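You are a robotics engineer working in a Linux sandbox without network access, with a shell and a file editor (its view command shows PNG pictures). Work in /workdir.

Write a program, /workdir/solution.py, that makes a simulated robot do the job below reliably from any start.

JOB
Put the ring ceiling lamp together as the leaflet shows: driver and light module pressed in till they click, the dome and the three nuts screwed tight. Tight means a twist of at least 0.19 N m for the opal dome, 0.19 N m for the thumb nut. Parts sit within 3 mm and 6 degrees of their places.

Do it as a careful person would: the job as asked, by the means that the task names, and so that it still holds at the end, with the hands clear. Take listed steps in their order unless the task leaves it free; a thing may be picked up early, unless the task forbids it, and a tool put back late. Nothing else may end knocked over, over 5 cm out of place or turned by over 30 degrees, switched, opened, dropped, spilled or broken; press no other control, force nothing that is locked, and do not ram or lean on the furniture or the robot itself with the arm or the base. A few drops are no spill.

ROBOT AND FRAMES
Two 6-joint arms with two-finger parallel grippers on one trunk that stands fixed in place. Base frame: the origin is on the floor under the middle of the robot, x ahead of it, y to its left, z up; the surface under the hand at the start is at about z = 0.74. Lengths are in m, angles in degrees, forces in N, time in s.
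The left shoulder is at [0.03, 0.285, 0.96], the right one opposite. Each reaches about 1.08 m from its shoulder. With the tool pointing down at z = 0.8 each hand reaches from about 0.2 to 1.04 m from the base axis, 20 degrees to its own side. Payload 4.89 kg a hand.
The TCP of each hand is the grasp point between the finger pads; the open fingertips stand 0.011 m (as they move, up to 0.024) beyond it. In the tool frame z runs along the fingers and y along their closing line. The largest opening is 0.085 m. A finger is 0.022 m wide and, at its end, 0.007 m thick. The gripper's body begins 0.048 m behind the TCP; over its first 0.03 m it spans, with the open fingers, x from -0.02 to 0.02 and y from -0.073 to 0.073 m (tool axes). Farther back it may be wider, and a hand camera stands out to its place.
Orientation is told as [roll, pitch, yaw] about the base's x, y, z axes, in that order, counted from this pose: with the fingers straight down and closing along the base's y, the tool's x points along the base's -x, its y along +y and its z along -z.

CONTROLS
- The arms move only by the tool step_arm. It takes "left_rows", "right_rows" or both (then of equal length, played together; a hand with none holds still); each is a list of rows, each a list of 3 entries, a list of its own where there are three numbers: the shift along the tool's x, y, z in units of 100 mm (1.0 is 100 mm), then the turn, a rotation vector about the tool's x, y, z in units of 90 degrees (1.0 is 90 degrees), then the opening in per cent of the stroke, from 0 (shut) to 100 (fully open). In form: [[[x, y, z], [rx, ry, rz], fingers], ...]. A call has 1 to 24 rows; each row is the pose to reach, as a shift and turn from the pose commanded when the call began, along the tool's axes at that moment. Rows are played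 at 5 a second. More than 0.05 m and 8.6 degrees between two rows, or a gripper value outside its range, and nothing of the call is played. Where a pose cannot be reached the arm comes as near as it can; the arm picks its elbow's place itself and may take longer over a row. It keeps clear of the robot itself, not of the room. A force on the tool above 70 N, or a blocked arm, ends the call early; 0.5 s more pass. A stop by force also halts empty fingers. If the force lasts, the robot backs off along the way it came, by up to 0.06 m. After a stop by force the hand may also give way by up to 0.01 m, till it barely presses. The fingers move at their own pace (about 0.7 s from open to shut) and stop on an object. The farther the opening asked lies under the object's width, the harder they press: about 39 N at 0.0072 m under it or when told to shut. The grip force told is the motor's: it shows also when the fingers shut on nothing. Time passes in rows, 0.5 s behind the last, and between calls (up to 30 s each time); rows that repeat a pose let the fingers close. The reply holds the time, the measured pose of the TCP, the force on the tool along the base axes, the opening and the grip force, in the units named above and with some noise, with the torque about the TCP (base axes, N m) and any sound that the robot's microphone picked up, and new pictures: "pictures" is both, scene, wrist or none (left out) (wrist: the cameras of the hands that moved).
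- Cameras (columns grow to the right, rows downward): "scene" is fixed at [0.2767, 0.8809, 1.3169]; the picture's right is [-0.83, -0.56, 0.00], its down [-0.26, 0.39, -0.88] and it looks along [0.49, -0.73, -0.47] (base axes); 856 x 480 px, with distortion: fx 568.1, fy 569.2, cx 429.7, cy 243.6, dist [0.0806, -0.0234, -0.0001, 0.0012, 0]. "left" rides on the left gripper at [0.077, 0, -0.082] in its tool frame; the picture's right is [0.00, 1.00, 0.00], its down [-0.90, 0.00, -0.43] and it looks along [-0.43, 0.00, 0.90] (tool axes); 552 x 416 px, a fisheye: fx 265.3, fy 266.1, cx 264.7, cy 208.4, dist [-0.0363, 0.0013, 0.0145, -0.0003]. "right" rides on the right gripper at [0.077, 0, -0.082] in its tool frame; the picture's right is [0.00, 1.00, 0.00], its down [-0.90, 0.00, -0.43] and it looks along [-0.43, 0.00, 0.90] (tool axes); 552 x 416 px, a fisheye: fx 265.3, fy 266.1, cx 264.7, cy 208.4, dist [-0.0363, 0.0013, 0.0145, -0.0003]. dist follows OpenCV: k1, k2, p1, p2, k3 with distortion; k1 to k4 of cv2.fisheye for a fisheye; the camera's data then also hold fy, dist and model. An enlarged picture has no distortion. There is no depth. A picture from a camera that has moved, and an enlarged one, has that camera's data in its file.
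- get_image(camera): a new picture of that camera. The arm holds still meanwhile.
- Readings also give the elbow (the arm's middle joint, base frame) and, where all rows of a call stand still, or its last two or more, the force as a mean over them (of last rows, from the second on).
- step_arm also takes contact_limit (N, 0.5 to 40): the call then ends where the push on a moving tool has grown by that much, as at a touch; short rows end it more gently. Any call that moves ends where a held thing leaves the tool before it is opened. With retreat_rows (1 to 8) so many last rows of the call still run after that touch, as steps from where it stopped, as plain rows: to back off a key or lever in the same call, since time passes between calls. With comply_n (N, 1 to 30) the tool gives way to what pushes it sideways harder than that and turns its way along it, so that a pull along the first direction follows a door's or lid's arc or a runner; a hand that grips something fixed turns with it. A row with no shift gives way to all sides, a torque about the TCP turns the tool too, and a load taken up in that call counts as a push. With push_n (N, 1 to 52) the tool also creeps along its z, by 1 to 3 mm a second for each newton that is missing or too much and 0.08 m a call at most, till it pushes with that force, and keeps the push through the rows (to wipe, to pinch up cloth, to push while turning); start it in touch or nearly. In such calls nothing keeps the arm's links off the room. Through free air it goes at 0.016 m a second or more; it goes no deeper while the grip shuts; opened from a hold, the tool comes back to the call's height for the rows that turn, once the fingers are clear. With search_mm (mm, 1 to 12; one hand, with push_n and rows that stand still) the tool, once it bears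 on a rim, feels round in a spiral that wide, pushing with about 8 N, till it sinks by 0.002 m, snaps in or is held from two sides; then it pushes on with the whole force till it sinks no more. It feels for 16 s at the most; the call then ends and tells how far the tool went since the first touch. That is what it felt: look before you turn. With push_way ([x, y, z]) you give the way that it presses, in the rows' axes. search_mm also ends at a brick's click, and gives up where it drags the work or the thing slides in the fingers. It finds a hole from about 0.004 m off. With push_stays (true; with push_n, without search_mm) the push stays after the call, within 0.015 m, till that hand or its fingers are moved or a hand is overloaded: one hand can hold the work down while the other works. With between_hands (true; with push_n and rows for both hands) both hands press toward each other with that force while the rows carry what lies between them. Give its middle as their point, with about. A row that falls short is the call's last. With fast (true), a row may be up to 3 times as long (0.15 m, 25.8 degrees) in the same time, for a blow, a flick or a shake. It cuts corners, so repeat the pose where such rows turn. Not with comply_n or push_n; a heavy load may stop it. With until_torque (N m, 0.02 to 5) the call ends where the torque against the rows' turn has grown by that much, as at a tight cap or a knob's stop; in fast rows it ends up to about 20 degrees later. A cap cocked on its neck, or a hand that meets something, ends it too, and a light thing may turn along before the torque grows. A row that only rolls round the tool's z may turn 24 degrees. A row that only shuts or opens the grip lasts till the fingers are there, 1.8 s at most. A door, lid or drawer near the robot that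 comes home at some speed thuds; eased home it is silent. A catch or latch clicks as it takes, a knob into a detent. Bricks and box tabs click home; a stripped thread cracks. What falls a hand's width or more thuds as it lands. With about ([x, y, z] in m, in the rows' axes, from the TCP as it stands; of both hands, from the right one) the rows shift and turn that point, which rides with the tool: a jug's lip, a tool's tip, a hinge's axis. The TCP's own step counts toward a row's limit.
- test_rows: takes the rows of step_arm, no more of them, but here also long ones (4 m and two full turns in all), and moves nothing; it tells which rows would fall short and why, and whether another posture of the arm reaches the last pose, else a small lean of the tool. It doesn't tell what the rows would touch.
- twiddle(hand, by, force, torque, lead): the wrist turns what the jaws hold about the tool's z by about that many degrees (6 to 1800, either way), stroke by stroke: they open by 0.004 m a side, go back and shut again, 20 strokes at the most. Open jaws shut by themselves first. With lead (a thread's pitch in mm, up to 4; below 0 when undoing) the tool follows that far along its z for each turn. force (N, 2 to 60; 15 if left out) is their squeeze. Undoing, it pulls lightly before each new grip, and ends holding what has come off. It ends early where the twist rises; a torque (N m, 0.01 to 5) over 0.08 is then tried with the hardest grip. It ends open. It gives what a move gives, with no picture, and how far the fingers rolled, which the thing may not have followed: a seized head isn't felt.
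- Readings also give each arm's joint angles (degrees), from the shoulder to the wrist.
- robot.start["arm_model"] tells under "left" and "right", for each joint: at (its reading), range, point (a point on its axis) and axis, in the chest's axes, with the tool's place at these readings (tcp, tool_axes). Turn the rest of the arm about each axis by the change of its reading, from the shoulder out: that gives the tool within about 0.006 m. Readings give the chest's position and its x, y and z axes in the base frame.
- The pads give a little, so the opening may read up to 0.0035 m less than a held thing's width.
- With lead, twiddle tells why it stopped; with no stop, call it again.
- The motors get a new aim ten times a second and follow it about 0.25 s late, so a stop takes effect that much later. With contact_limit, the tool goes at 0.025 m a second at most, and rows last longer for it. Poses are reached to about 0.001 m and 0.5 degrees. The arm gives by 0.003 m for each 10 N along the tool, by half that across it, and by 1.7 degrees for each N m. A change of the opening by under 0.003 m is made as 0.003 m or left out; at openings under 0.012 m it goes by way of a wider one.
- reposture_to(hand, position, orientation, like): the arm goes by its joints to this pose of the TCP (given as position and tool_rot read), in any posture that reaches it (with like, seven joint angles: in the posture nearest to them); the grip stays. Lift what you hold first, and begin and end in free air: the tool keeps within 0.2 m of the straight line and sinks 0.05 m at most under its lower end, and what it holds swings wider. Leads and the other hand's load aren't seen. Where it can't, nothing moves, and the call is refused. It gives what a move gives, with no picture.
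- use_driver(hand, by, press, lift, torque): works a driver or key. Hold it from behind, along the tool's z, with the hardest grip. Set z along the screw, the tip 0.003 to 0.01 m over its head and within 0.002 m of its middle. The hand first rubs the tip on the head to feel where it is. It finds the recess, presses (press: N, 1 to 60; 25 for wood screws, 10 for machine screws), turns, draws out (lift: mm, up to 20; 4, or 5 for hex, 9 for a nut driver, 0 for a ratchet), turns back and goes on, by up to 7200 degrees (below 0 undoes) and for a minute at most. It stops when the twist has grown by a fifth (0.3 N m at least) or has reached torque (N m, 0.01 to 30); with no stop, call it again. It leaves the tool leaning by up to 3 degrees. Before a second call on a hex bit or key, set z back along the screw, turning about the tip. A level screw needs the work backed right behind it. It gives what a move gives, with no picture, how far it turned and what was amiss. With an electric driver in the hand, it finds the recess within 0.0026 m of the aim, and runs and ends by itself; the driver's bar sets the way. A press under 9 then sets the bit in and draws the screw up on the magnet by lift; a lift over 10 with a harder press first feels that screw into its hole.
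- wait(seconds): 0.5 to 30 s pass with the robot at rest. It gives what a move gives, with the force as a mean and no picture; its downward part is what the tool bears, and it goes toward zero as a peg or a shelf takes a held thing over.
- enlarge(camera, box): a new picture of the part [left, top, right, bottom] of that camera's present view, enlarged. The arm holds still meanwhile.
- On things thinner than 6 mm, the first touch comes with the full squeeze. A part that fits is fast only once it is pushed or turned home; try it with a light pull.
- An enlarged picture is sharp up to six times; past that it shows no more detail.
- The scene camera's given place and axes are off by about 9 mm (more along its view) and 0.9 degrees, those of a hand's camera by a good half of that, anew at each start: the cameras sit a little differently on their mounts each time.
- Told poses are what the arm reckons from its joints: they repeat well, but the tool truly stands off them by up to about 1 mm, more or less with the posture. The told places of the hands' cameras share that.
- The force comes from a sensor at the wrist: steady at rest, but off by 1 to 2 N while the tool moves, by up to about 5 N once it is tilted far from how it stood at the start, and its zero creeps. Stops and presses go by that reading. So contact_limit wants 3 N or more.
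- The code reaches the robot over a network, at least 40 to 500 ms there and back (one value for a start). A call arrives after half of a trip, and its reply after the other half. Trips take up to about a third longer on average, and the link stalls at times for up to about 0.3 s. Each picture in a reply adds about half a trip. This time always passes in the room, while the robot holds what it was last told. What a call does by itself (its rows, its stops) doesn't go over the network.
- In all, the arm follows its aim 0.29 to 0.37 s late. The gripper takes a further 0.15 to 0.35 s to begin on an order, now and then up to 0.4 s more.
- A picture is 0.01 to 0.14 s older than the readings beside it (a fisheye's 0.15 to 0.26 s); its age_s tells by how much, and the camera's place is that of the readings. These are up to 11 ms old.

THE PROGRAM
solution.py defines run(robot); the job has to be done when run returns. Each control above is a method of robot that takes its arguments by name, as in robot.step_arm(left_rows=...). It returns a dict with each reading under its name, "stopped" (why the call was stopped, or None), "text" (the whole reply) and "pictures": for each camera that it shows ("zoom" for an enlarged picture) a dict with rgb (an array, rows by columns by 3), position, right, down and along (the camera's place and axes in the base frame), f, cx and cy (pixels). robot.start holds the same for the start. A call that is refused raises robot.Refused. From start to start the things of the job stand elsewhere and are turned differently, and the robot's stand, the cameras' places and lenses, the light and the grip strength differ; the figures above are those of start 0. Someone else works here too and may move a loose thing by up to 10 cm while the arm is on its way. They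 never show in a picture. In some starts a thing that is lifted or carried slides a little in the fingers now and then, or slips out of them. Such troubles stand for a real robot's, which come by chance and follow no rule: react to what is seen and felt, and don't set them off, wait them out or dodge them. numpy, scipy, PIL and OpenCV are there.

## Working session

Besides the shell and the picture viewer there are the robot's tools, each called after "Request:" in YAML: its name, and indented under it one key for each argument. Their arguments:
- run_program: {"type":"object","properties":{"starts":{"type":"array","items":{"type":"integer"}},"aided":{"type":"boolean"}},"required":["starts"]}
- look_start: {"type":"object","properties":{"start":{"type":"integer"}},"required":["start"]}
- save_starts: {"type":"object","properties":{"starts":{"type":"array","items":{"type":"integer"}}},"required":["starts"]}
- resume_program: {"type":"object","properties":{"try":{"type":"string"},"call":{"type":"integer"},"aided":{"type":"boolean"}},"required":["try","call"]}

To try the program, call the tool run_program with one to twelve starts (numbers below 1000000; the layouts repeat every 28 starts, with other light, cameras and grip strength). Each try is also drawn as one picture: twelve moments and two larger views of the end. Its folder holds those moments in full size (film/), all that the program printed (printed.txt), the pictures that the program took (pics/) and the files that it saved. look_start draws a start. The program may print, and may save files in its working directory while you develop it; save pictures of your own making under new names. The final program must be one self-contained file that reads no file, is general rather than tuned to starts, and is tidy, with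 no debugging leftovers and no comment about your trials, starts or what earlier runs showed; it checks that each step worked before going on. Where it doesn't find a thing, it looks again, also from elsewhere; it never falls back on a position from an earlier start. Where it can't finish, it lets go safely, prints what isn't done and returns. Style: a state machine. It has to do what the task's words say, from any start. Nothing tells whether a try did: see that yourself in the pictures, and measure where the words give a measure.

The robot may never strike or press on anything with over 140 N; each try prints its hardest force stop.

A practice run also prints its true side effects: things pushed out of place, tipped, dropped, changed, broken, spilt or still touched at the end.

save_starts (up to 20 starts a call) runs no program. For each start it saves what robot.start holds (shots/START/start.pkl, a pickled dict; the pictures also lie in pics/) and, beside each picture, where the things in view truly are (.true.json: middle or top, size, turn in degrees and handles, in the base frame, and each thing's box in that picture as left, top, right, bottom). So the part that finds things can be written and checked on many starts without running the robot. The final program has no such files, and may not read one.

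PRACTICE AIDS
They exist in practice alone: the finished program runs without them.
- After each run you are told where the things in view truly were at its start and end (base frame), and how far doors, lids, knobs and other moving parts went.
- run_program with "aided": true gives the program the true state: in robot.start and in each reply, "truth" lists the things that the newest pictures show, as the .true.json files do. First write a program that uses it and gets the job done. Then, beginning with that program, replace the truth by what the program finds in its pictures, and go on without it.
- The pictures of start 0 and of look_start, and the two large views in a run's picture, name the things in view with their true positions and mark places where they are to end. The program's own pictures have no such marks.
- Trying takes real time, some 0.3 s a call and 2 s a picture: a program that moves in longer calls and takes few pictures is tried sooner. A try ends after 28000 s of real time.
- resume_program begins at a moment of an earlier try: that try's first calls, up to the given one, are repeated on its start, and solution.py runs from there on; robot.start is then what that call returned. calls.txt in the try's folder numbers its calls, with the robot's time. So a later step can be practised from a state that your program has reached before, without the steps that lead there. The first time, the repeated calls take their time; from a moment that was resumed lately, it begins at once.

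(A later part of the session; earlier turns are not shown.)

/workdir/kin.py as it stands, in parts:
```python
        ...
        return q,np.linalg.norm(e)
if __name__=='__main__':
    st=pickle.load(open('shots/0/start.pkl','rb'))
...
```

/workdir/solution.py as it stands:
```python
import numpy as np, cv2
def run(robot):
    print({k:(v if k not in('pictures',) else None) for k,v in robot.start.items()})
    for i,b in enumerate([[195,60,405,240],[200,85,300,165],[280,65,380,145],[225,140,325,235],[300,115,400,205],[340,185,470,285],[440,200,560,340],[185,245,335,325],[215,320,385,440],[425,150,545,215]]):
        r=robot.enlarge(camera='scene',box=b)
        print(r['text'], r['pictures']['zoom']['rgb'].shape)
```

```bash
cd /workdir; cat > lib0.py <<'EOF'
import numpy as np, cv2, pickle
from scipy.spatial.transform import Rotation as Rot
DOWN=np.diag([-1.,1,-1])
def rz(a): return Rot.from_euler('z',a,degrees=True).as_matrix()
def ry(a): return Rot.from_euler('y',a,degrees=True).as_matrix()
def rx(a): return Rot.from_euler('x',a,degrees=True).as_matrix()
class Arm:
    def __init__(s,robot,name,last):
        s.r=robot; s.n=name; s.last=last; s.grip=100.
    @property
    def p(s): return np.array(s.last[0][s.n+'_position'])
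    @property
    def R(s): return Rot.from_euler('xyz',s.last[0][s.n+'_tool_rot'],degrees=True).as_matrix()@DOWN
    def get(s,k): return s.last[0][s.n+'_'+k]
    def step(s,rows,**kw):
        r=s.r.step_arm(**{s.n+'_rows':rows},**kw); s.last[0]=r
        if r['stopped']: print('STOP',r['stopped'])
        return r
    def move(s,p,R=None,grip=None,step=0.04,**kw):
        if grip is not None: s.grip=grip
        R0=s.R; R=R0 if R is None else R
        d=R0.T@(np.array(p)-s.p); rv=Rot.from_matrix(R0.T@R).as_rotvec(degrees=True)
        n=int(min(24,max(1,np.ceil(np.linalg.norm(d)/step),np.ceil(np.linalg.norm(rv)/8))))
        return s.step([[list(d*10*(i+1)/n),list(rv/90*(i+1)/n),s.grip] for i in range(n)],**kw)
    def fingers(s,w):
        s.grip=float(np.clip(w/0.085*100,0,100))
        return s.step([[[0,0,0],[0,0,0],s.grip]]*2)
    def show(s,tag=''):
        print(tag,s.n,'t',s.last[0]['clock'],s.get('position'),s.get('tool_rot'),'F',s.get('force'),'T',s.get('torque'),'w',s.get('opening'),s.get('gripper_force'),s.get('joint angles'))
EOF
cat > e1.py <<'EOF'
def run(robot):
    last=[robot.start]; L=Arm(robot,'left',last); Rr=Arm(robot,'right',last)
    T={}
    for t in robot.start['truth']: T.setdefault(t['name'],[]).append(np.array(t['centre']))
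    log=[]
    def snap(tag,box=None):
        r=robot.enlarge(camera='left',box=box) if box else robot.get_image(camera='left')
        pic=list(r['pictures'].values())[0]
        log.append(dict(tag=tag,pic=pic,p=L.p,R=L.R,q=L.get('joint angles')))
        print(len(log),tag,r['text'],{k:v for k,v in pic.items() if k!='rgb'},list(r.keys()))
    Rr.move([0.45,-0.45,1.1])
    c=T['lamp canopy'][0]
    for yaw in (0,-80,-150,80):
        if yaw==80: L.move(L.p,rz(-30)@DOWN)
        R=rz(yaw)@DOWN
        L.move(np.r_[c[:2],0.93]+0.03*R[:,0],R); L.show(); robot.wait(seconds=0.5)
        snap('canopy'); snap('canopy',[155,75,375,241]); snap('canopy',[215,120,315,195])
    R=rz(0)@DOWN
    for name,z in(('cover plate',.86),('small light ring',.88),('lamp driver',.82),('light module',.82),('opal dome',.84),('spacer sleeve',.82),('thumb nut',.82)):
        c=T[name][0]
        L.move(np.r_[L.p[:2],0.93],R); L.move(np.r_[c[:2],0.93],R); L.move(np.r_[c[:2],z]+0.02*R[:,0],R); L.show(name); robot.wait(seconds=0.5)
        snap(name); snap(name,[165,130,365,280])
    pickle.dump(log,open('e1.pkl','wb'))
EOF
cat lib0.py e1.py > solution.py
```

```text
(no output)
```

Request:
run_program:
  starts: [3]
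  aided: true

```text
start 3: the program ran to its end; ended at 69 s after 64 calls; force stops 0; side effects: none; picture: runs/003_start3/film.png
truly, at the start (base frame, m): lamp canopy middle [0.677, 0.142, 0.796], turned -86.0 degrees; cover plate middle [0.847, 0.341, 0.748], turned -93.0 degrees; small light ring middle [0.595, 0.546, 0.754], turned -67.0 degrees; large light ring middle [0.717, -0.311, 0.754], turned 168.0 degrees; spacer sleeve middle [0.509, 0.385, 0.753], turned 99.0 degrees; spacer sleeve middle [0.622, -0.05, 0.753], turned -118.0 degrees; spacer sleeve middle [0.667, 0.281, 0.753], turned 61.0 degrees; lamp driver middle [0.498, 0.289, 0.75], turned 139.0 degrees; light module middle [0.843, 0.183, 0.752], turned -4.0 degrees; opal dome middle [0.833, -0.022, 0.76], turned -125.0 degrees; thumb nut middle [0.606, 0.341, 0.749], turned 164.0 degrees; thumb nut middle [0.899, 0.167, 0.749], turned -149.0 degrees; thumb nut middle [0.908, -0.033, 0.749], turned 117.0 degrees
truly, at the end (base frame, m): lamp canopy middle [0.677, 0.142, 0.796], turned -86.0 degrees; cover plate middle [0.847, 0.341, 0.748], turned -93.0 degrees; small light ring middle [0.595, 0.546, 0.754], turned -67.0 degrees; large light ring middle [0.717, -0.311, 0.754], turned 168.0 degrees; spacer sleeve middle [0.509, 0.385, 0.753], turned 99.0 degrees; spacer sleeve middle [0.622, -0.05, 0.753], turned -118.0 degrees; spacer sleeve middle [0.667, 0.281, 0.753], turned 61.0 degrees; lamp driver middle [0.498, 0.289, 0.75], turned 139.0 degrees; light module middle [0.843, 0.183, 0.752], turned -4.0 degrees; opal dome middle [0.833, -0.022, 0.76], turned -125.0 degrees; thumb nut middle [0.606, 0.341, 0.749], turned 164.0 degrees; thumb nut middle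 [0.899, 0.167, 0.749], turned -149.0 degrees
000e-04, -9.032e-01]), 'f': 265.3, 'cx': 264.7, 'cy': 208.4, 'fy': 266.1, 'dist': array([-0.0363,  0.0013,  0.0145, -0.0003]), 'model': 'fisheye', 'age_s': 0.243} ['stopped', 'text', 'taken', 'truth', 'pictures']
22 opal dome 2.52 times; it has an f, cx and cy of its own {'position': array([ 0.7367, -0.0231,  0.9229]), 'right': array([-1.3e-03,  1.0e+00, -4.0e-04]), 'down': array([0.9032, 0.0014, 0.4292]), 'along': array([ 4.292e-01,  2.000e-04, -9.032e-01]), 'f': 668.9, 'cx': 275.0, 'cy': 285.9, 'age_s': 0.227} ['stopped', 'text', '2.52 times; it has an f, cx and cy of its own', 'truth', 'pictures']
spacer sleeve left t 61.4 [0.4894, 0.3847, 0.8207] [0.2, 0.1, 0.0] F [-0.3, 0.1, 0.0] T [0.01, -0.03, 0.02] w 0.0851 0.0 [-13.3, 10.4, 0.0, 133.1, 143.4, 90.2, -13.3]
23 spacer sleeve taken {'position': array([0.4133, 0.3839, 0.9034]), 'right': array([-0.0018,  1.    ,  0.004 ]), 'down': array([ 9.031e-01, -1.000e-04,  4.293e-01]), 'along': array([ 0.4293,  0.0044, -0.9031]), 'f': 265.3, 'cx': 264.7, 'cy': 208.4, 'fy': 266.1, 'dist': array([-0.0363,  0.0013,  0.0145, -0.0003]), 'model': 'fisheye', 'age_s': 0.236} ['stopped', 'text', 'taken', 'truth', 'pictures']
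24 spacer sleeve 2.52 times; it has an f, cx and cy of its own {'position': array([0.4133, 0.3839, 0.9035]), 'right': array([-0.0018,  1.    ,  0.004 ]), 'down': array([ 9.031e-01, -1.000e-04,  4.293e-01]), 'along': array([ 0.4293,  0.0044, -0.9031]), 'f': 668.9, 'cx': 275.0, 'cy': 285.9, 'age_s': 0.253} ['stopped', 'text', '2.52 times; it has an f, cx and cy of its own', 'truth', 'pictures']
thumb nut left t 67.2 [0.5862, 0.3409, 0.8197] [-0.1, -0.3, 0.0] F [0.0, 0.4, 0.4] T [-0.05, 0.0, 0.02] w 0.0851 0.1 [-6.1, 21.4, 0.0, 117.3, 139.0, 89.9, -6.1]
25 thumb nut taken {'position': array([0.5095, 0.3407, 0.9017]), 'right': array([-0.0012,  1.    , -0.002 ]), 'down': array([0.9   , 0.002 , 0.4358]), 'along': array([ 0.4358, -0.0012, -0.9   ]), 'f': 265.3, 'cx': 264.7, 'cy': 208.4, 'fy': 266.1, 'dist': array([-0.0363,  0.0013,  0.0145, -0.0003]), 'model': 'fisheye', 'age_s': 0.229} ['stopped', 'text', 'taken', 'truth', 'pictures']
26 thumb nut 2.52 times; it has an f, cx and cy of its own {'position': array([0.5095, 0.3407, 0.9017]), 'right': array([-0.0012,  1.    , -0.0019]), 'down': array([0.9   , 0.002 , 0.4358]), 'along': array([ 0.4358, -0.0012, -0.9   ]), 'f': 668.9, 'cx': 275.0, 'cy': 285.9, 'age_s': 0.256} ['stopped', 'text', '2.52 times; it has an f, cx and cy of its own', 'truth', 'pictures']
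```

```bash
cd /workdir; ls runs/002*; head -c 3500 runs/002*/printed.txt
```

```text
ls: cannot access 'runs/002*': No such file or directory
head: cannot open 'runs/002*/printed.txt' for reading: No such file or directory
```

```bash
cd /workdir; ls runs/003*; grep -v "^[0-9]" runs/003*/printed.txt | cut -c1-250; grep "^[0-9] " runs/003*/printed.txt | cut -c1-400 | head -3; cat > mo.py <<'EOF'
import cv2,numpy as np,sys,glob
def mont(ims,cols,out,scale=1.0):
    h=max(i.shape[0] for i in ims); w=max(i.shape[1] for i in ims)
    ims=[cv2.copyMakeBorder(i,0,h-i.shape[0],0,w-i.shape[1],cv2.BORDER_CONSTANT) for i in ims]
    while len(ims)%cols: ims.append(np.zeros_like(ims[0]))
    m=np.vstack([np.hstack(ims[i:i+cols]) for i in range(0,len(ims),cols)])
    if scale!=1: m=cv2.resize(m,None,fx=scale,fy=scale,interpolation=cv2.INTER_AREA if scale<1 else cv2.INTER_CUBIC)
    cv2.imwrite(out,m)
if __name__=='__main__':
    run=glob.glob('runs/%03d_*'%int(sys.argv[1]))[0]; cols=int(sys.argv[2]); scale=float(sys.argv[3])
    fs=[f for a in sys.argv[4:] for f in sorted(glob.glob(run+'/pics/%03d_*.png'%int(a)) if a.isdigit() else glob.glob(run+'/'+a))]
    ims=[]
    for f in fs:
        im=cv2.imread(f); cv2.putText(im,f.split('/')[-1][:-4],(5,15),0,0.5,(0,0,255),1); ims.append(im)
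    mont(ims,cols,'v/m.png',scale)
EOF
python3 mo.py 3 3 1 1 2 3 4 5 6
```

```text
calls.txt
e1.pkl
film
film.png
pics
printed.txt
solution.py
 left t 3.8 [0.6468, 0.1419, 0.9302] [0.0, 0.2, 0.0] F [-0.3, 0.1, -0.3] T [-0.02, -0.04, 0.02] w 0.0851 0.0 [13.4, 25.5, 0.0, 90.3, 115.7, 89.9, 13.4]
 left t 8.3 [0.6719, 0.172, 0.9296] [0.4, 0.0, -80.1] F [-0.2, -0.7, 0.0] T [0.1, -0.04, 0.0] w 0.0851 0.0 [10.4, 26.8, 0.0, 88.7, 115.8, 90.2, -69.7]
 left t 12.4 [0.7025, 0.1567, 0.9305] [0.0, -0.2, -149.9] F [-1.2, -0.2, -0.1] T [0.03, -0.15, 0.01] w 0.0851 0.2 [11.1, 31.2, 0.0, 81.4, 112.4, 89.8, -138.8]
 left t 21.2 [0.6723, 0.1124, 0.9301] [0.2, -0.3, 80.2] F [-0.3, 0.4, 0.0] T [-0.05, -0.02, 0.01] w 0.0851 0.1 [15.5, 30.0, 0.0, 83.3, 113.2, 90.2, 95.6]
cover plate left t 29.2 [0.8265, 0.341, 0.8599] [0.2, 0.1, -0.1] F [0.0, -0.4, 0.5] T [0.04, 0.01, 0.01] w 0.0851 0.0 [-4.1, 45.0, 0.0, 68.7, 113.7, 90.2, -4.1]
small light ring left t 35.3 [0.5746, 0.5453, 0.8795] [-0.1, 0.0, -0.1] F [0.1, -0.1, 0.5] T [0.0, 0.03, 0.02] w 0.0851 0.1 [-28.4, 15.0, 0.0, 114.5, 129.4, 89.9, -28.5]
lamp driver left t 41.3 [0.4785, 0.2891, 0.8204] [-0.1, -0.1, -0.1] F [0.1, 0.0, 0.4] T [0.01, 0.01, 0.02] w 0.0851 0.1 [-0.4, 11.3, 0.0, 132.0, 143.5, 89.9, -0.5]
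light module left t 48.0 [0.8231, 0.183, 0.8203] [-0.2, 0.0, 0.0] F [0.1, 0.2, 0.4] T [-0.05, 0.01, 0.02] w 0.0851 0.1 [7.5, 51.2, 0.0, 63.5, 114.7, 89.8, 7.5]
opal dome left t 54.0 [0.8127, -0.0227, 0.8404] [0.0, 0.1, 0.0] F [0.4, 0.2, 0.4] T [-0.02, 0.05, 0.03] w 0.0851 0.1 [21.6, 62.8, 0.0, 37.7, 100.4, 90.0, 21.6]
spacer sleeve left t 61.4 [0.4894, 0.3847, 0.8207] [0.2, 0.1, 0.0] F [-0.3, 0.1, 0.0] T [0.01, -0.03, 0.02] w 0.0851 0.0 [-13.3, 10.4, 0.0, 133.1, 143.4, 90.2, -13.3]
thumb nut left t 67.2 [0.5862, 0.3409, 0.8197] [-0.1, -0.3, 0.0] F [0.0, 0.4, 0.4] T [-0.05, 0.0, 0.02] w 0.0851 0.1 [-6.1, 21.4, 0.0, 117.3, 139.0, 89.9, -6.1]
1 canopy taken {'position': array([0.5707, 0.1419, 1.0126]), 'right': array([-7.e-04,  1.e+00, -3.e-03]), 'down': array([0.9028, 0.0018, 0.4301]), 'along': array([ 0.4301, -0.0025, -0.9028]), 'f': 265.3, 'cx': 264.7, 'cy': 208.4, 'fy': 266.1, 'dist': array([-0.0363,  0.0013,  0.0145, -0.0003]), 'model': 'fisheye', 'age_s': 0.256} ['stopped', 'text', 'taken', 'truth', 'pictures']
2 canopy 2.10 times; it has an f, cx and cy of its own {'position': array([0.5707, 0.1419, 1.0126]), 'right': array([-7.e-04,  1.e+00, -3.e-03]), 'down': array([0.9028, 0.0018, 0.4301]), 'along': array([ 0.4301, -0.0025, -0.9028]), 'f': 557.8, 'cx': 274.9, 'cy': 406.0, 'age_s': 0.226} ['stopped', 'text', '2.10 times; it has an f, cx and cy of its own', 'truth', 'pictures']
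3 canopy 5.22 times; it has an f, cx and cy of its own {'position': array([0.5707, 0.1419, 1.0126]), 'right': array([-7.e-04,  1.e+00, -3.e-03]), 'down': array([0.9028, 0.0018, 0.4301]), 'along': array([ 0.4301, -0.0025, -0.9028]), 'f': 1385.7, 'cx': 274.1, 'cy': 554.6, 'age_s': 0.242} ['stopped', 'text', '5.22 times; it has an f, cx and cy of its own', 'truth', 'pictures']
```

View /workdir/v/m.png

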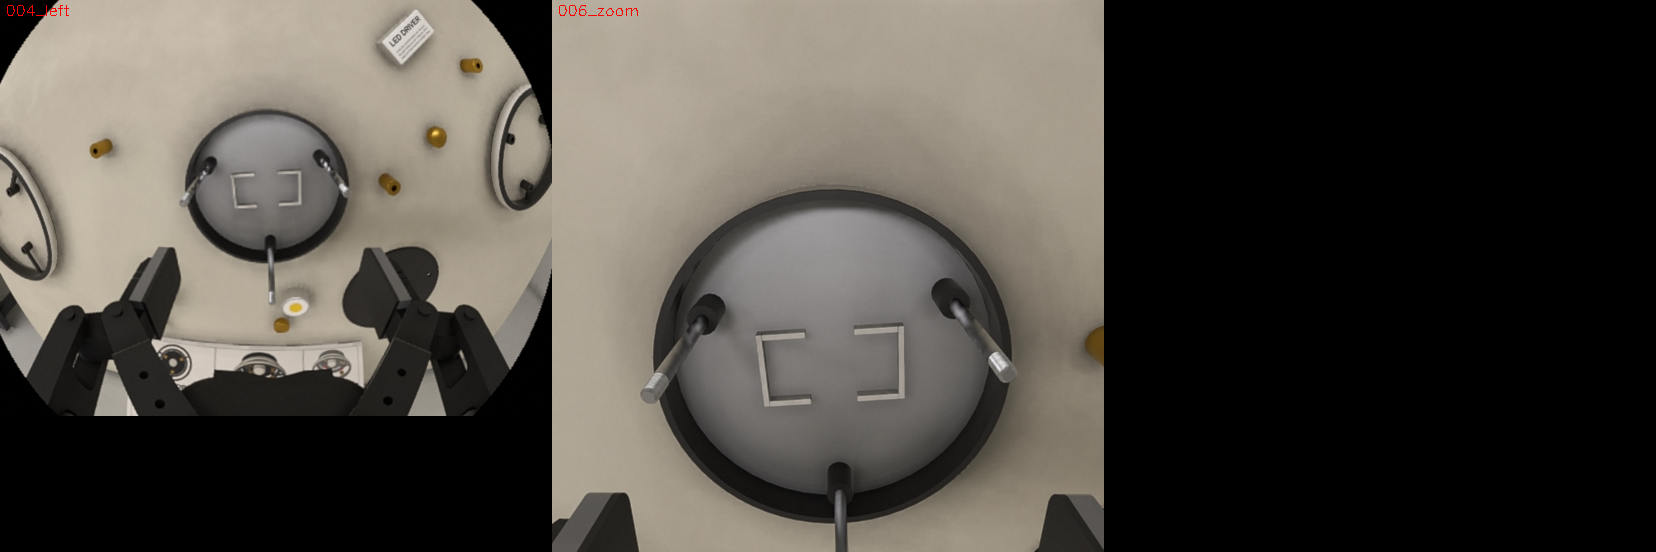

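```bash
cd /workdir; ls runs/003*/pics | grep png | tr '\n' ' '; cat > t.py <<'EOF'
import pickle,cv2
from mo import mont
log=pickle.load(open('runs/003_start3/e1.pkl','rb'))
mont([log[i]['pic']['rgb'][:,:,::-1] for i in (13,15,17,19,21,23,25,4,2)],3,'v/m.png')
for i in (13,15,17,19,21,23,25,4,2): print(log[i]['pic']['rgb'].shape)
EOF
python3 t.py
```

```text
000_left.png 000_right.png 000_scene.png 004_left.png 006_zoom.png 007_zoom.png 010_left.png 011_zoom.png 012_zoom.png 016_left.png 017_zoom.png 018_zoom.png 023_left.png 024_zoom.png 025_zoom.png 032_left.png 033_zoom.png 039_left.png 040_zoom.png 046_left.png 047_zoom.png 053_left.png 054_zoom.png 060_left.png 061_zoom.png 067_left.png 068_zoom.png 074_left.png 075_zoom.png (552, 552, 3)
(552, 552, 3)
(552, 552, 3)
(552, 552, 3)
(552, 552, 3)
(552, 552, 3)
(552, 552, 3)
(552, 552, 3)
(552, 552, 3)
```

View /workdir/v/m.png

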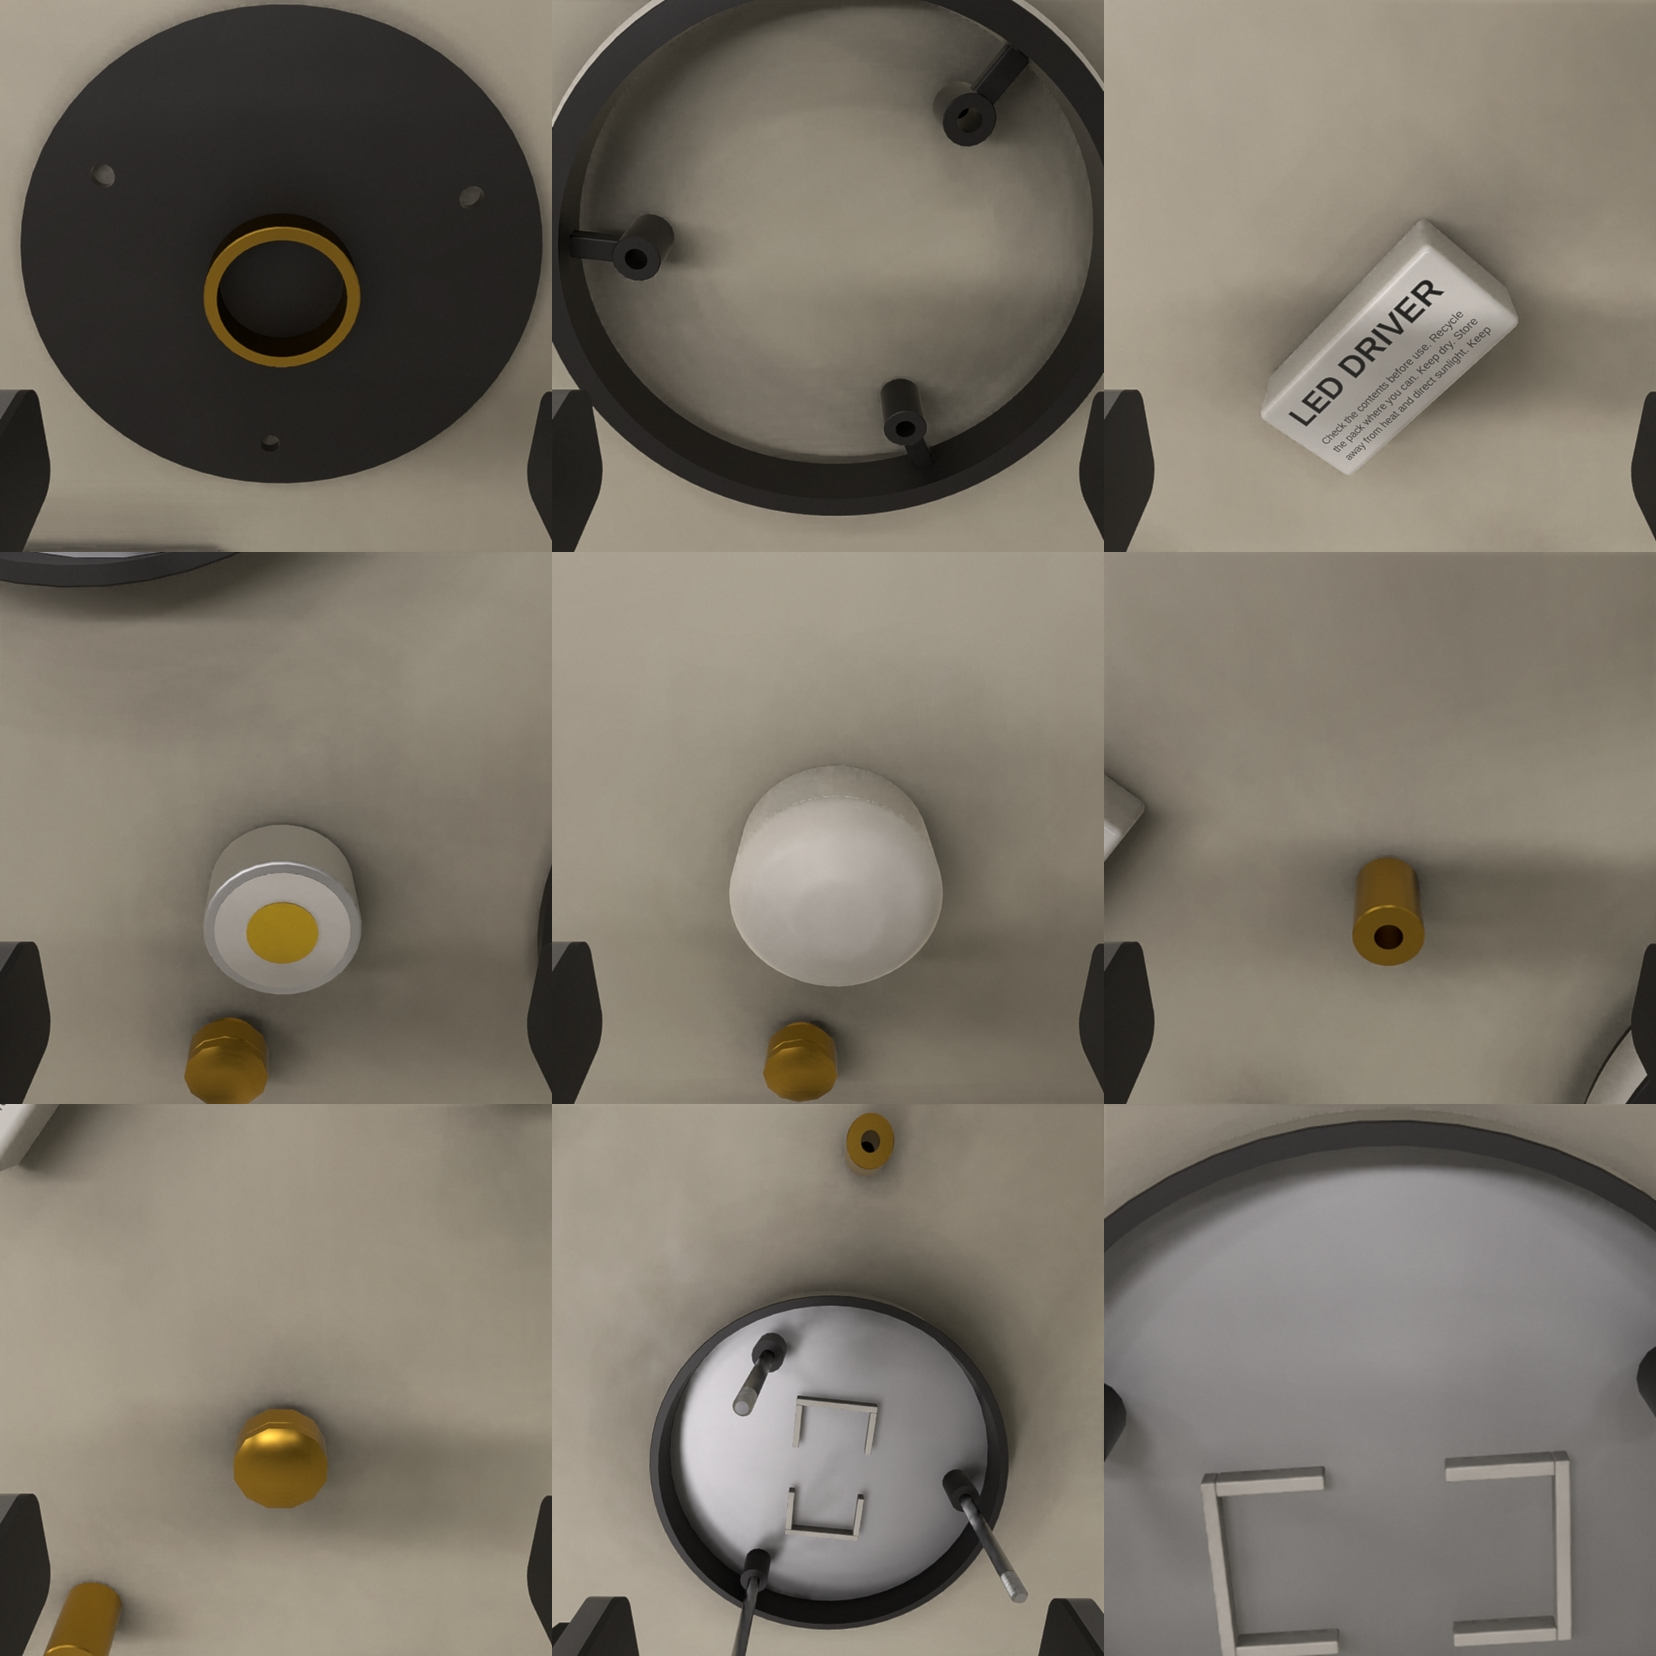

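```bash
cd /workdir; cat > vis0.py <<'EOF'
import numpy as np, cv2
from scipy.spatial.transform import Rotation as Rot
from scipy import ndimage
def rz(a): return Rot.from_euler('z',a,degrees=True).as_matrix()
class View:
    def __init__(s,pic):
        s.pic=pic; s.rgb=pic['rgb'].astype(np.float32); s.f=np.array([pic['f'],pic.get('fy',pic['f'])]); s.c=np.array([pic['cx'],pic['cy']])
        s.dist=pic.get('dist'); s.model=pic.get('model')
        u,_,vt=np.linalg.svd(np.c_[pic['right'],pic['down'],pic['along']]); s.R0=u@vt; s.p0=np.array(pic['position'],float)
        s.setcal(np.zeros(6))
        g=s.rgb.mean(2); s.ch={'gray':g,'brass':(s.rgb[...,0]+s.rgb[...,1])/2-s.rgb[...,2]}
    def setcal(s,c):
        s.R=s.R0@Rot.from_rotvec(c[3:]).as_matrix(); s.p=s.p0+s.R0@c[:3]
    def project(s,P):
        Q=(np.asarray(P)-s.p)@s.R
        if s.model=='fisheye':
            r=np.hypot(Q[...,0],Q[...,1])+1e-12; t=np.arctan2(r,Q[...,2]); k=s.dist; t2=t*t
            xy=Q[...,:2]*(t*(1+t2*(k[0]+t2*(k[1]+t2*(k[2]+t2*k[3]))))/r)[...,None]
        else:
            xy=Q[...,:2]/Q[...,2:]
        return xy*s.f+s.c
    def ray(s,uv):
        xy=(np.asarray(uv,float)-s.c)/s.f
        if s.model=='fisheye':
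            d=np.hypot(xy[...,0],xy[...,1])+1e-12; t=d.copy(); k=s.dist
            for _ in range(8):
                t2=t*t; t=d/(1+t2*(k[0]+t2*(k[1]+t2*(k[2]+t2*k[3]))))
            v=np.concatenate([xy*(np.sin(t)/d)[...,None],np.cos(t)[...,None]],-1)
        else: v=np.concatenate([xy,np.ones_like(xy[...,:1])],-1)
        return v@s.R.T
    def onplane(s,uv,z):
        d=s.ray(uv); return s.p+d*((z-s.p[2])/d[...,2])[...,None]
def triang(views,uvs):
    A=np.zeros((3,3));b=np.zeros(3)
    for v,uv in zip(views,uvs):
        d=v.ray(uv); d/=np.linalg.norm(d); M=np.eye(3)-np.outer(d,d); A+=M; b+=M@v.p
    return np.linalg.solve(A,b)
EOF
cat > e2.py <<'EOF'
def run(robot):
    last=[robot.start]; L=Arm(robot,'left',last); Rr=Arm(robot,'right',last)
    T={}
    for t in robot.start['truth']: T.setdefault(t['name'],[]).append(np.array(t['centre']))
    log=[]
    def snap(tag,box=None,A=L):
        r=robot.enlarge(camera=A.n,box=box) if box else robot.get_image(camera=A.n)
        pic=list(r['pictures'].values())[0]
        log.append(dict(tag=tag,pic=pic,p=A.p,R=A.R,q=A.get('joint angles'),Lp=L.p,LR=L.R,w=L.get('opening')))
    # small steps
    Rr.move([0.45,-0.45,1.1])
    c=T['lamp canopy'][0]
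    L.move(np.r_[c[:2],0.93],DOWN); L.show()
    for i in range(3): last[0]=robot.wait(seconds=0.5); L.show('wait')
    for d in ([.001,0,0],[.001,0,0],[-.001,0,0],[-.001,0,0],[0,.0005,0],[0,.0005,0],[0,-.0005,0],[0,-.0005,0],[0,0,.0003],[0,0,-.0003]):
        L.step([[list(np.array(d)*10),[0,0,0],100]]*2); L.show(str(d))
    for d in (.3,.3,-.3,-.3):
        L.step([[[0,0,0],[0,0,d/90],100]]*2); L.show('rz'+str(d))
    for d in (.3,.3,-.3,-.3):
        L.step([[[0,0,0],[d/90,0,0],100]]*2); L.show('rx'+str(d))
    print(last[0]['text'])
    def aim(P,size):
        pic=log[-1]['pic']; v=View(pic); u=v.project(P); return [u[0]-size,u[1]-size,u[0]+size,u[1]+size]
    def look(P,cam,yaw_hint=None):
        # side view of P from camera position cam
        a=P-cam; a/=np.linalg.norm(a); r=np.cross([0,0,1.],a); r/=np.linalg.norm(r); d=np.cross(a,r)
        Rc=np.c_[r,d,a]; M=np.array([[0,-.9025,-.4307],[1,0,0],[0,-.4307,.9025]])
        R=Rc@M.T; return cam-R@np.array([.077,0,-.082]),R
    def go(A,p,R):
        while np.linalg.norm(Rot.from_matrix(A.R.T@R).as_rotvec(degrees=True))>170:
            A.move(A.p,rz(np.sign(np.arctan2(R[1,1],R[0,1]))*1)@A.R); break
        A.move(p,R); A.move(p,R); last[0]=robot.wait(seconds=0.5)
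    for name,dist,hh,h0,size in(('lamp canopy',.22,.2,.04,115),('cover plate',.17,.17,0.005,105),('small light ring',.2,.2,.01,120),('lamp driver',.11,.13,.01,70),('light module',.11,.13,.01,55),('opal dome',.13,.13,.02,70),('spacer sleeve',.11,.13,.013,45),('thumb nut',.11,.13,.01,45)):
        c=T[name][0]; P=np.r_[c[:2],.74+h0]
        for az,ds,hs in ((180,1,1),(90,1,1),(180,.45,1.35)):
            cam=P+np.array([np.cos(np.radians(az))*dist*ds,np.sin(np.radians(az))*dist*ds,hh*hs])
            p,R=look(P,cam)
            L.move(np.r_[L.p[:2],0.95],L.R); L.move(np.r_[p[:2],0.95],R)
            go(L,p,R); L.show(name)
            snap(name,[265-size,208-size,265+size,208+size])
    L.move(np.r_[L.p[:2],1.0],DOWN)
    # the gripper from the side
    L.move([.55,.1,1.0],DOWN)
    P=np.array([.55,.1,1.05])
    p,R=look(P,P+np.array([0,-.33,0.02]))
    go(Rr,[.5,-.35,1.05],rz(90)@DOWN); go(Rr,p,R); Rr.show()
    snap('side',[165,108,365,308],Rr)
    go(L,[.55,.1,1.0],rz(-90)@DOWN)
    for w in (.085,.06,.03):
        L.fingers(w); robot.wait(seconds=1); snap('front',[165,108,365,308],Rr)
    pickle.dump(log,open('e2.pkl','wb'))
EOF
cat lib0.py vis0.py e2.py > solution.py
```

```text
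(no output)
```

Request:
run_program:
  starts: [3]
  aided: true

```text
start 3: the program ran to its end; ended at 239 s after 188 calls; force stops 0; side effects: none; picture: runs/004_start3/film.png
truly, at the start (base frame, m): lamp canopy middle [0.677, 0.142, 0.796], turned -86.0 degrees; cover plate middle [0.847, 0.341, 0.748], turned -93.0 degrees; small light ring middle [0.595, 0.546, 0.754], turned -67.0 degrees; large light ring middle [0.717, -0.311, 0.754], turned 168.0 degrees; spacer sleeve middle [0.509, 0.385, 0.753], turned 99.0 degrees; spacer sleeve middle [0.622, -0.05, 0.753], turned -118.0 degrees; spacer sleeve middle [0.667, 0.281, 0.753], turned 61.0 degrees; lamp driver middle [0.498, 0.289, 0.75], turned 139.0 degrees; light module middle [0.843, 0.183, 0.752], turned -4.0 degrees; opal dome middle [0.833, -0.022, 0.76], turned -125.0 degrees; thumb nut middle [0.606, 0.341, 0.749], turned 164.0 degrees; thumb nut middle [0.899, 0.167, 0.749], turned -149.0 degrees; thumb nut middle [0.908, -0.033, 0.749], turned 117.0 degrees
truly, at the end (base frame, m): lamp canopy middle [0.677, 0.142, 0.796], turned -86.0 degrees; cover plate middle [0.847, 0.341, 0.748], turned -93.0 degrees; small light ring middle [0.595, 0.546, 0.754], turned -67.0 degrees; large light ring middle [0.717, -0.311, 0.754], turned 168.0 degrees; spacer sleeve middle [0.509, 0.385, 0.753], turned 99.0 degrees; spacer sleeve middle [0.622, -0.05, 0.753], turned -118.0 degrees; spacer sleeve middle [0.667, 0.281, 0.753], turned 61.0 degrees; lamp driver middle [0.498, 0.289, 0.75], turned 139.0 degrees; light module middle [0.843, 0.183, 0.752], turned -4.0 degrees; opal dome middle [0.833, -0.022, 0.76], turned -125.0 degrees; thumb nut middle [0.606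, 0.341, 0.749], turned 164.0 degrees; thumb nut middle [0.899, 0.167, 0.749], turned -149.0 degrees; thumb nut middle [0.908, -0.033, 0.749], turned 117.0 degrees
 90.1, -0.1]
lamp driver left t 108.0 [0.4984, 0.3035, 0.8201] [-0.1, -14.8, -89.9] F [-0.5, 1.3, 0.6] T [-0.15, -0.05, 0.05] w 0.0851 0.1 [-10.6, 12.2, 0.0, 131.6, 141.0, 75.4, -100.8]
lamp driver left t 116.1 [0.5106, 0.2886, 0.8324] [-0.4, 9.7, -0.2] F [0.0, 0.2, 0.0] T [0.01, -0.01, 0.01] w 0.0851 0.1 [-0.5, 16.1, 0.0, 119.6, 126.0, 89.7, -0.7]
light module left t 123.8 [0.8288, 0.1828, 0.8206] [-0.1, -14.8, 0.0] F [0.5, 0.0, 0.5] T [0.0, 0.08, 0.02] w 0.0851 0.0 [8.2, 47.2, 0.0, 76.8, 138.6, 92.0, 7.9]
light module left t 132.1 [0.8425, 0.1981, 0.8205] [-0.1, -14.5, -89.8] F [0.1, 1.6, 0.7] T [-0.19, 0.02, 0.04] w 0.0851 0.1 [2.0, 51.8, 0.0, 63.7, 115.9, 75.5, -87.7]
light module left t 140.3 [0.8555, 0.1832, 0.8316] [-0.1, 9.8, -0.2] F [0.0, -0.4, -0.1] T [0.03, 0.01, -0.02] w 0.0851 0.1 [6.9, 62.0, 0.0, 38.6, 90.9, 88.7, 6.6]
opal dome left t 147.0 [0.803, -0.0225, 0.8381] [-0.2, -19.4, 0.1] F [-0.5, -0.5, 0.3] T [0.07, -0.07, 0.05] w 0.0851 0.0 [24.0, 53.3, 0.0, 63.7, 135.0, 97.6, 22.8]
opal dome left t 154.9 [0.8329, 0.0078, 0.8385] [0.0, -19.3, -90.0] F [0.1, 2.0, 0.2] T [-0.24, 0.02, 0.01] w 0.0851 0.1 [14.1, 57.9, 0.0, 51.1, 113.9, 71.3, -75.0]
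opal dome left t 162.5 [0.8376, -0.0189, 0.8676] [-1.2, 5.3, -5.0] F [0.0, 0.3, 0.2] T [-0.02, 0.02, 0.03] w 0.0851 0.1 [20.1, 77.6, 0.0, 2.7, 75.5, 87.4, 15.0]
spacer sleeve left t 170.9 [0.4947, 0.3852, 0.8231] [0.1, -14.7, 0.0] F [-0.4, 0.2, 0.0] T [-0.02, -0.06, 0.0] w 0.0851 0.1 [-15.6, 9.5, 0.0, 142.6, 166.3, 86.2, -15.1]
spacer sleeve left t 179.2 [0.5091, 0.4005, 0.8225] [-0.1, -14.5, -89.7] F [0.4, 1.6, 0.0] T [-0.23, 0.08, 0.01] w 0.0851 0.0 [-22.5, 12.2, 0.0, 129.8, 136.2, 76.6, -112.9]
spacer sleeve left t 187.3 [0.5215, 0.3856, 0.8345] [-0.3, 9.5, 0.0] F [0.2, 0.3, -0.1] T [-0.04, 0.04, 0.0] w 0.0851 0.1 [-11.7, 15.3, 0.0, 120.5, 126.4, 91.6, -11.5]
thumb nut left t 194.0 [0.5916, 0.3403, 0.8202] [-0.1, -14.8, 0.1] F [-0.1, 0.2, 0.3] T [-0.02, 0.0, 0.01] w 0.0851 0.1 [-6.7, 20.4, 0.0, 126.8, 161.9, 88.2, -6.4]
thumb nut left t 202.3 [0.6058, 0.3552, 0.8201] [-0.1, -14.9, -90.0] F [0.4, 2.0, 0.7] T [-0.25, 0.08, -0.01] w 0.0851 0.0 [-13.9, 23.0, 0.0, 114.8, 134.1, 75.6, -104.4]
thumb nut left t 210.4 [0.6188, 0.3412, 0.8313] [0.1, 9.7, 0.1] F [0.1, 0.5, -0.1] T [-0.06, 0.04, 0.03] w 0.0851 0.1 [-5.3, 26.8, 0.0, 103.3, 120.5, 90.9, -5.1]
 right t 223.9 [0.5508, -0.1205, 1.0979] [0.2, -61.5, 89.8] F [1.9, 1.6, -2.1] T [0.14, 0.12, 0.25] w 0.0851 0.0 [-5.6, 2.8, 0.0, 110.2, 102.9, 29.0, -101.5]
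```

```bash
cd /workdir; head -40 runs/004*/printed.txt | cut -c1-150
```

```text
 left t 4.0 [0.6768, 0.142, 0.9297] [-0.1, 0.1, 0.0] F [0.3, 0.4, -0.3] T [-0.06, 0.04, 0.01] w 0.0851 0.1 [12.8, 28.9, 0.0, 85.2, 114.0, 89.9, 12.7]
wait left t 5.1 [0.6769, 0.1419, 0.9295] [-0.1, 0.1, 0.0] F [0.0, 0.1, 0.2] T [-0.02, 0.0, 0.01] w 0.0851 0.0 [12.8, 28.9, 0.0, 85.2, 114.1, 89.9, 12.
wait left t 6.2 [0.6769, 0.142, 0.9296] [-0.1, 0.1, 0.0] F [0.0, 0.1, -0.1] T [-0.03, 0.0, 0.01] w 0.0851 0.0 [12.8, 28.9, 0.0, 85.2, 114.1, 89.9, 12.
wait left t 7.3 [0.6769, 0.142, 0.9296] [-0.1, 0.1, 0.0] F [0.1, 0.3, -0.1] T [-0.06, 0.02, 0.01] w 0.0851 0.0 [12.8, 28.9, 0.0, 85.2, 114.1, 89.9, 12
[0.001, 0, 0] left t 8.4 [0.6763, 0.1429, 0.9296] [-0.1, 0.0, 0.0] F [-0.2, 0.0, 0.2] T [0.0, -0.03, 0.0] w 0.0851 0.0 [12.7, 28.8, 0.0, 85.4, 114.2, 
[0.001, 0, 0] left t 9.5 [0.6755, 0.1421, 0.9297] [-0.1, 0.0, 0.0] F [0.1, -0.4, -0.1] T [0.06, 0.0, -0.01] w 0.0851 0.1 [12.8, 28.7, 0.0, 85.5, 114.2
[-0.001, 0, 0] left t 10.7 [0.6755, 0.1422, 0.9297] [-0.1, 0.1, 0.0] F [-0.2, -0.5, -0.1] T [0.08, -0.03, -0.01] w 0.0851 0.1 [12.8, 28.8, 0.0, 85.5, 
[-0.001, 0, 0] left t 11.8 [0.6767, 0.1419, 0.9295] [-0.1, 0.1, 0.0] F [-0.4, 0.0, 0.1] T [0.0, -0.05, 0.0] w 0.0851 0.0 [12.8, 28.9, 0.0, 85.2, 114.1
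[0, 0.0005, 0] left t 12.9 [0.6767, 0.1419, 0.9295] [-0.1, 0.1, 0.0] F [-0.3, 0.1, 0.0] T [-0.01, -0.04, 0.0] w 0.0851 0.0 [12.8, 28.9, 0.0, 85.2, 114
[0, 0.0005, 0] left t 14.0 [0.6772, 0.1434, 0.9297] [-0.1, 0.0, 0.0] F [-0.1, -0.3, -0.1] T [0.05, -0.02, 0.01] w 0.0851 0.1 [12.7, 28.8, 0.0, 85.3, 1
[0, -0.0005, 0] left t 15.1 [0.6772, 0.1433, 0.9296] [-0.1, 0.1, 0.0] F [-0.2, 0.1, -0.1] T [0.01, -0.03, 0.0] w 0.0851 0.1 [12.7, 28.8, 0.0, 85.3, 11
[0, -0.0005, 0] left t 16.2 [0.6768, 0.1419, 0.9296] [-0.1, 0.1, 0.0] F [-0.1, 0.1, -0.3] T [0.0, 0.0, 0.02] w 0.0851 0.0 [12.8, 28.9, 0.0, 85.2, 114.
[0, 0, 0.0003] left t 17.4 [0.6768, 0.1419, 0.9296] [-0.1, 0.1, 0.0] F [-0.2, 0.1, -0.4] T [-0.01, -0.02, 0.01] w 0.0851 0.1 [12.8, 28.9, 0.0, 85.2, 1
[0, 0, -0.0003] left t 18.5 [0.6768, 0.1419, 0.9296] [-0.1, 0.1, 0.0] F [-0.2, 0.1, -0.4] T [-0.01, -0.02, 0.01] w 0.0851 0.1 [12.8, 28.9, 0.0, 85.2, 
rz0.3 left t 19.6 [0.6768, 0.1419, 0.9296] [-0.1, 0.1, 0.0] F [-0.1, 0.2, -0.4] T [-0.01, -0.01, 0.02] w 0.0851 0.1 [12.8, 28.9, 0.0, 85.2, 114.1, 89.
rz0.3 left t 20.7 [0.6768, 0.1419, 0.9296] [-0.1, 0.0, -0.5] F [0.2, -0.2, -0.4] T [0.04, 0.03, 0.02] w 0.0851 0.1 [12.8, 28.9, 0.0, 85.2, 114.1, 89.9
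rz-0.3 left t 21.9 [0.6768, 0.1419, 0.9296] [-0.1, 0.1, -0.5] F [0.2, -0.1, -0.3] T [0.03, 0.03, 0.02] w 0.0851 0.1 [12.8, 28.9, 0.0, 85.2, 114.1, 89.
rz-0.3 left t 23.0 [0.6768, 0.1419, 0.9296] [-0.1, 0.1, 0.0] F [-0.1, -0.2, -0.1] T [0.05, -0.01, 0.03] w 0.0851 0.1 [12.8, 28.9, 0.0, 85.2, 114.1, 89
rx0.3 left t 24.1 [0.6768, 0.1419, 0.9296] [-0.1, 0.0, 0.0] F [0.2, -0.1, -0.3] T [0.02, 0.02, 0.02] w 0.0851 0.0 [12.8, 28.9, 0.0, 85.2, 114.1, 89.8,
rx0.3 left t 25.2 [0.6768, 0.1419, 0.9296] [-0.1, 0.0, 0.0] F [0.2, -0.1, -0.2] T [0.02, 0.03, 0.02] w 0.0851 0.1 [12.8, 28.9, 0.0, 85.2, 114.1, 89.8,
rx-0.3 left t 26.3 [0.6768, 0.1419, 0.9296] [-0.1, 0.1, 0.0] F [0.2, -0.1, -0.2] T [0.03, 0.03, 0.03] w 0.0851 0.0 [12.8, 28.9, 0.0, 85.2, 114.1, 89.8
rx-0.3 left t 27.4 [0.6768, 0.1419, 0.9296] [-0.1, 0.1, 0.0] F [0.2, 0.0, -0.3] T [0.01, 0.01, 0.02] w 0.0851 0.1 [12.8, 28.9, 0.0, 85.2, 114.1, 89.8,
clock: 27.4
left_position: [0.6768, 0.1419, 0.9296]
left_tool_rot: [-0.1, 0.1, 0.0]
left_force: [0.2, 0.0, -0.3]
left_torque: [0.01, 0.01, 0.02]
left_opening: 0.0851
left_gripper_force: 0.1
left_joint angles: [12.8, 28.9, 0.0, 85.2, 114.1, 89.8, 12.8]
left_elbow: [0.259, 0.3677, 1.3321]
right_position: [0.45, -0.4499, 1.1003]
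right_tool_rot: [0.0, -0.1, 0.0]
right_force: [-0.1, 0.2, -0.7]
right_torque: [-0.05, 0.01, 0.0]
right_opening: 0.0851
right_gripper_force: 0.1
right_joint angles: [-24.4, -17.0, 0.0, 110.5, 93.6, 90.0, -24.5]
right_elbow: [-0.05, -0.3621, 1.366]
left joints allow a turn about the tool's z of: [180.0, -160.0]
```

```bash
cd /workdir; cat > t.py <<'EOF'
import pickle,cv2
from mo import mont
log=pickle.load(open('runs/004_start3/e2.pkl','rb'))
print([(i,l['tag']) for i,l in enumerate(log)])
mont([log[i]['pic']['rgb'][:,:,::-1] for i in (0,6,12,15,21,9,24,25,27)],3,'v/m.png')
EOF
python3 t.py
```

```text
[(0, 'lamp canopy'), (1, 'lamp canopy'), (2, 'lamp canopy'), (3, 'cover plate'), (4, 'cover plate'), (5, 'cover plate'), (6, 'small light ring'), (7, 'small light ring'), (8, 'small light ring'), (9, 'lamp driver'), (10, 'lamp driver'), (11, 'lamp driver'), (12, 'light module'), (13, 'light module'), (14, 'light module'), (15, 'opal dome'), (16, 'opal dome'), (17, 'opal dome'), (18, 'spacer sleeve'), (19, 'spacer sleeve'), (20, 'spacer sleeve'), (21, 'thumb nut'), (22, 'thumb nut'), (23, 'thumb nut'), (24, 'side'), (25, 'front'), (26, 'front'), (27, 'front')]
```

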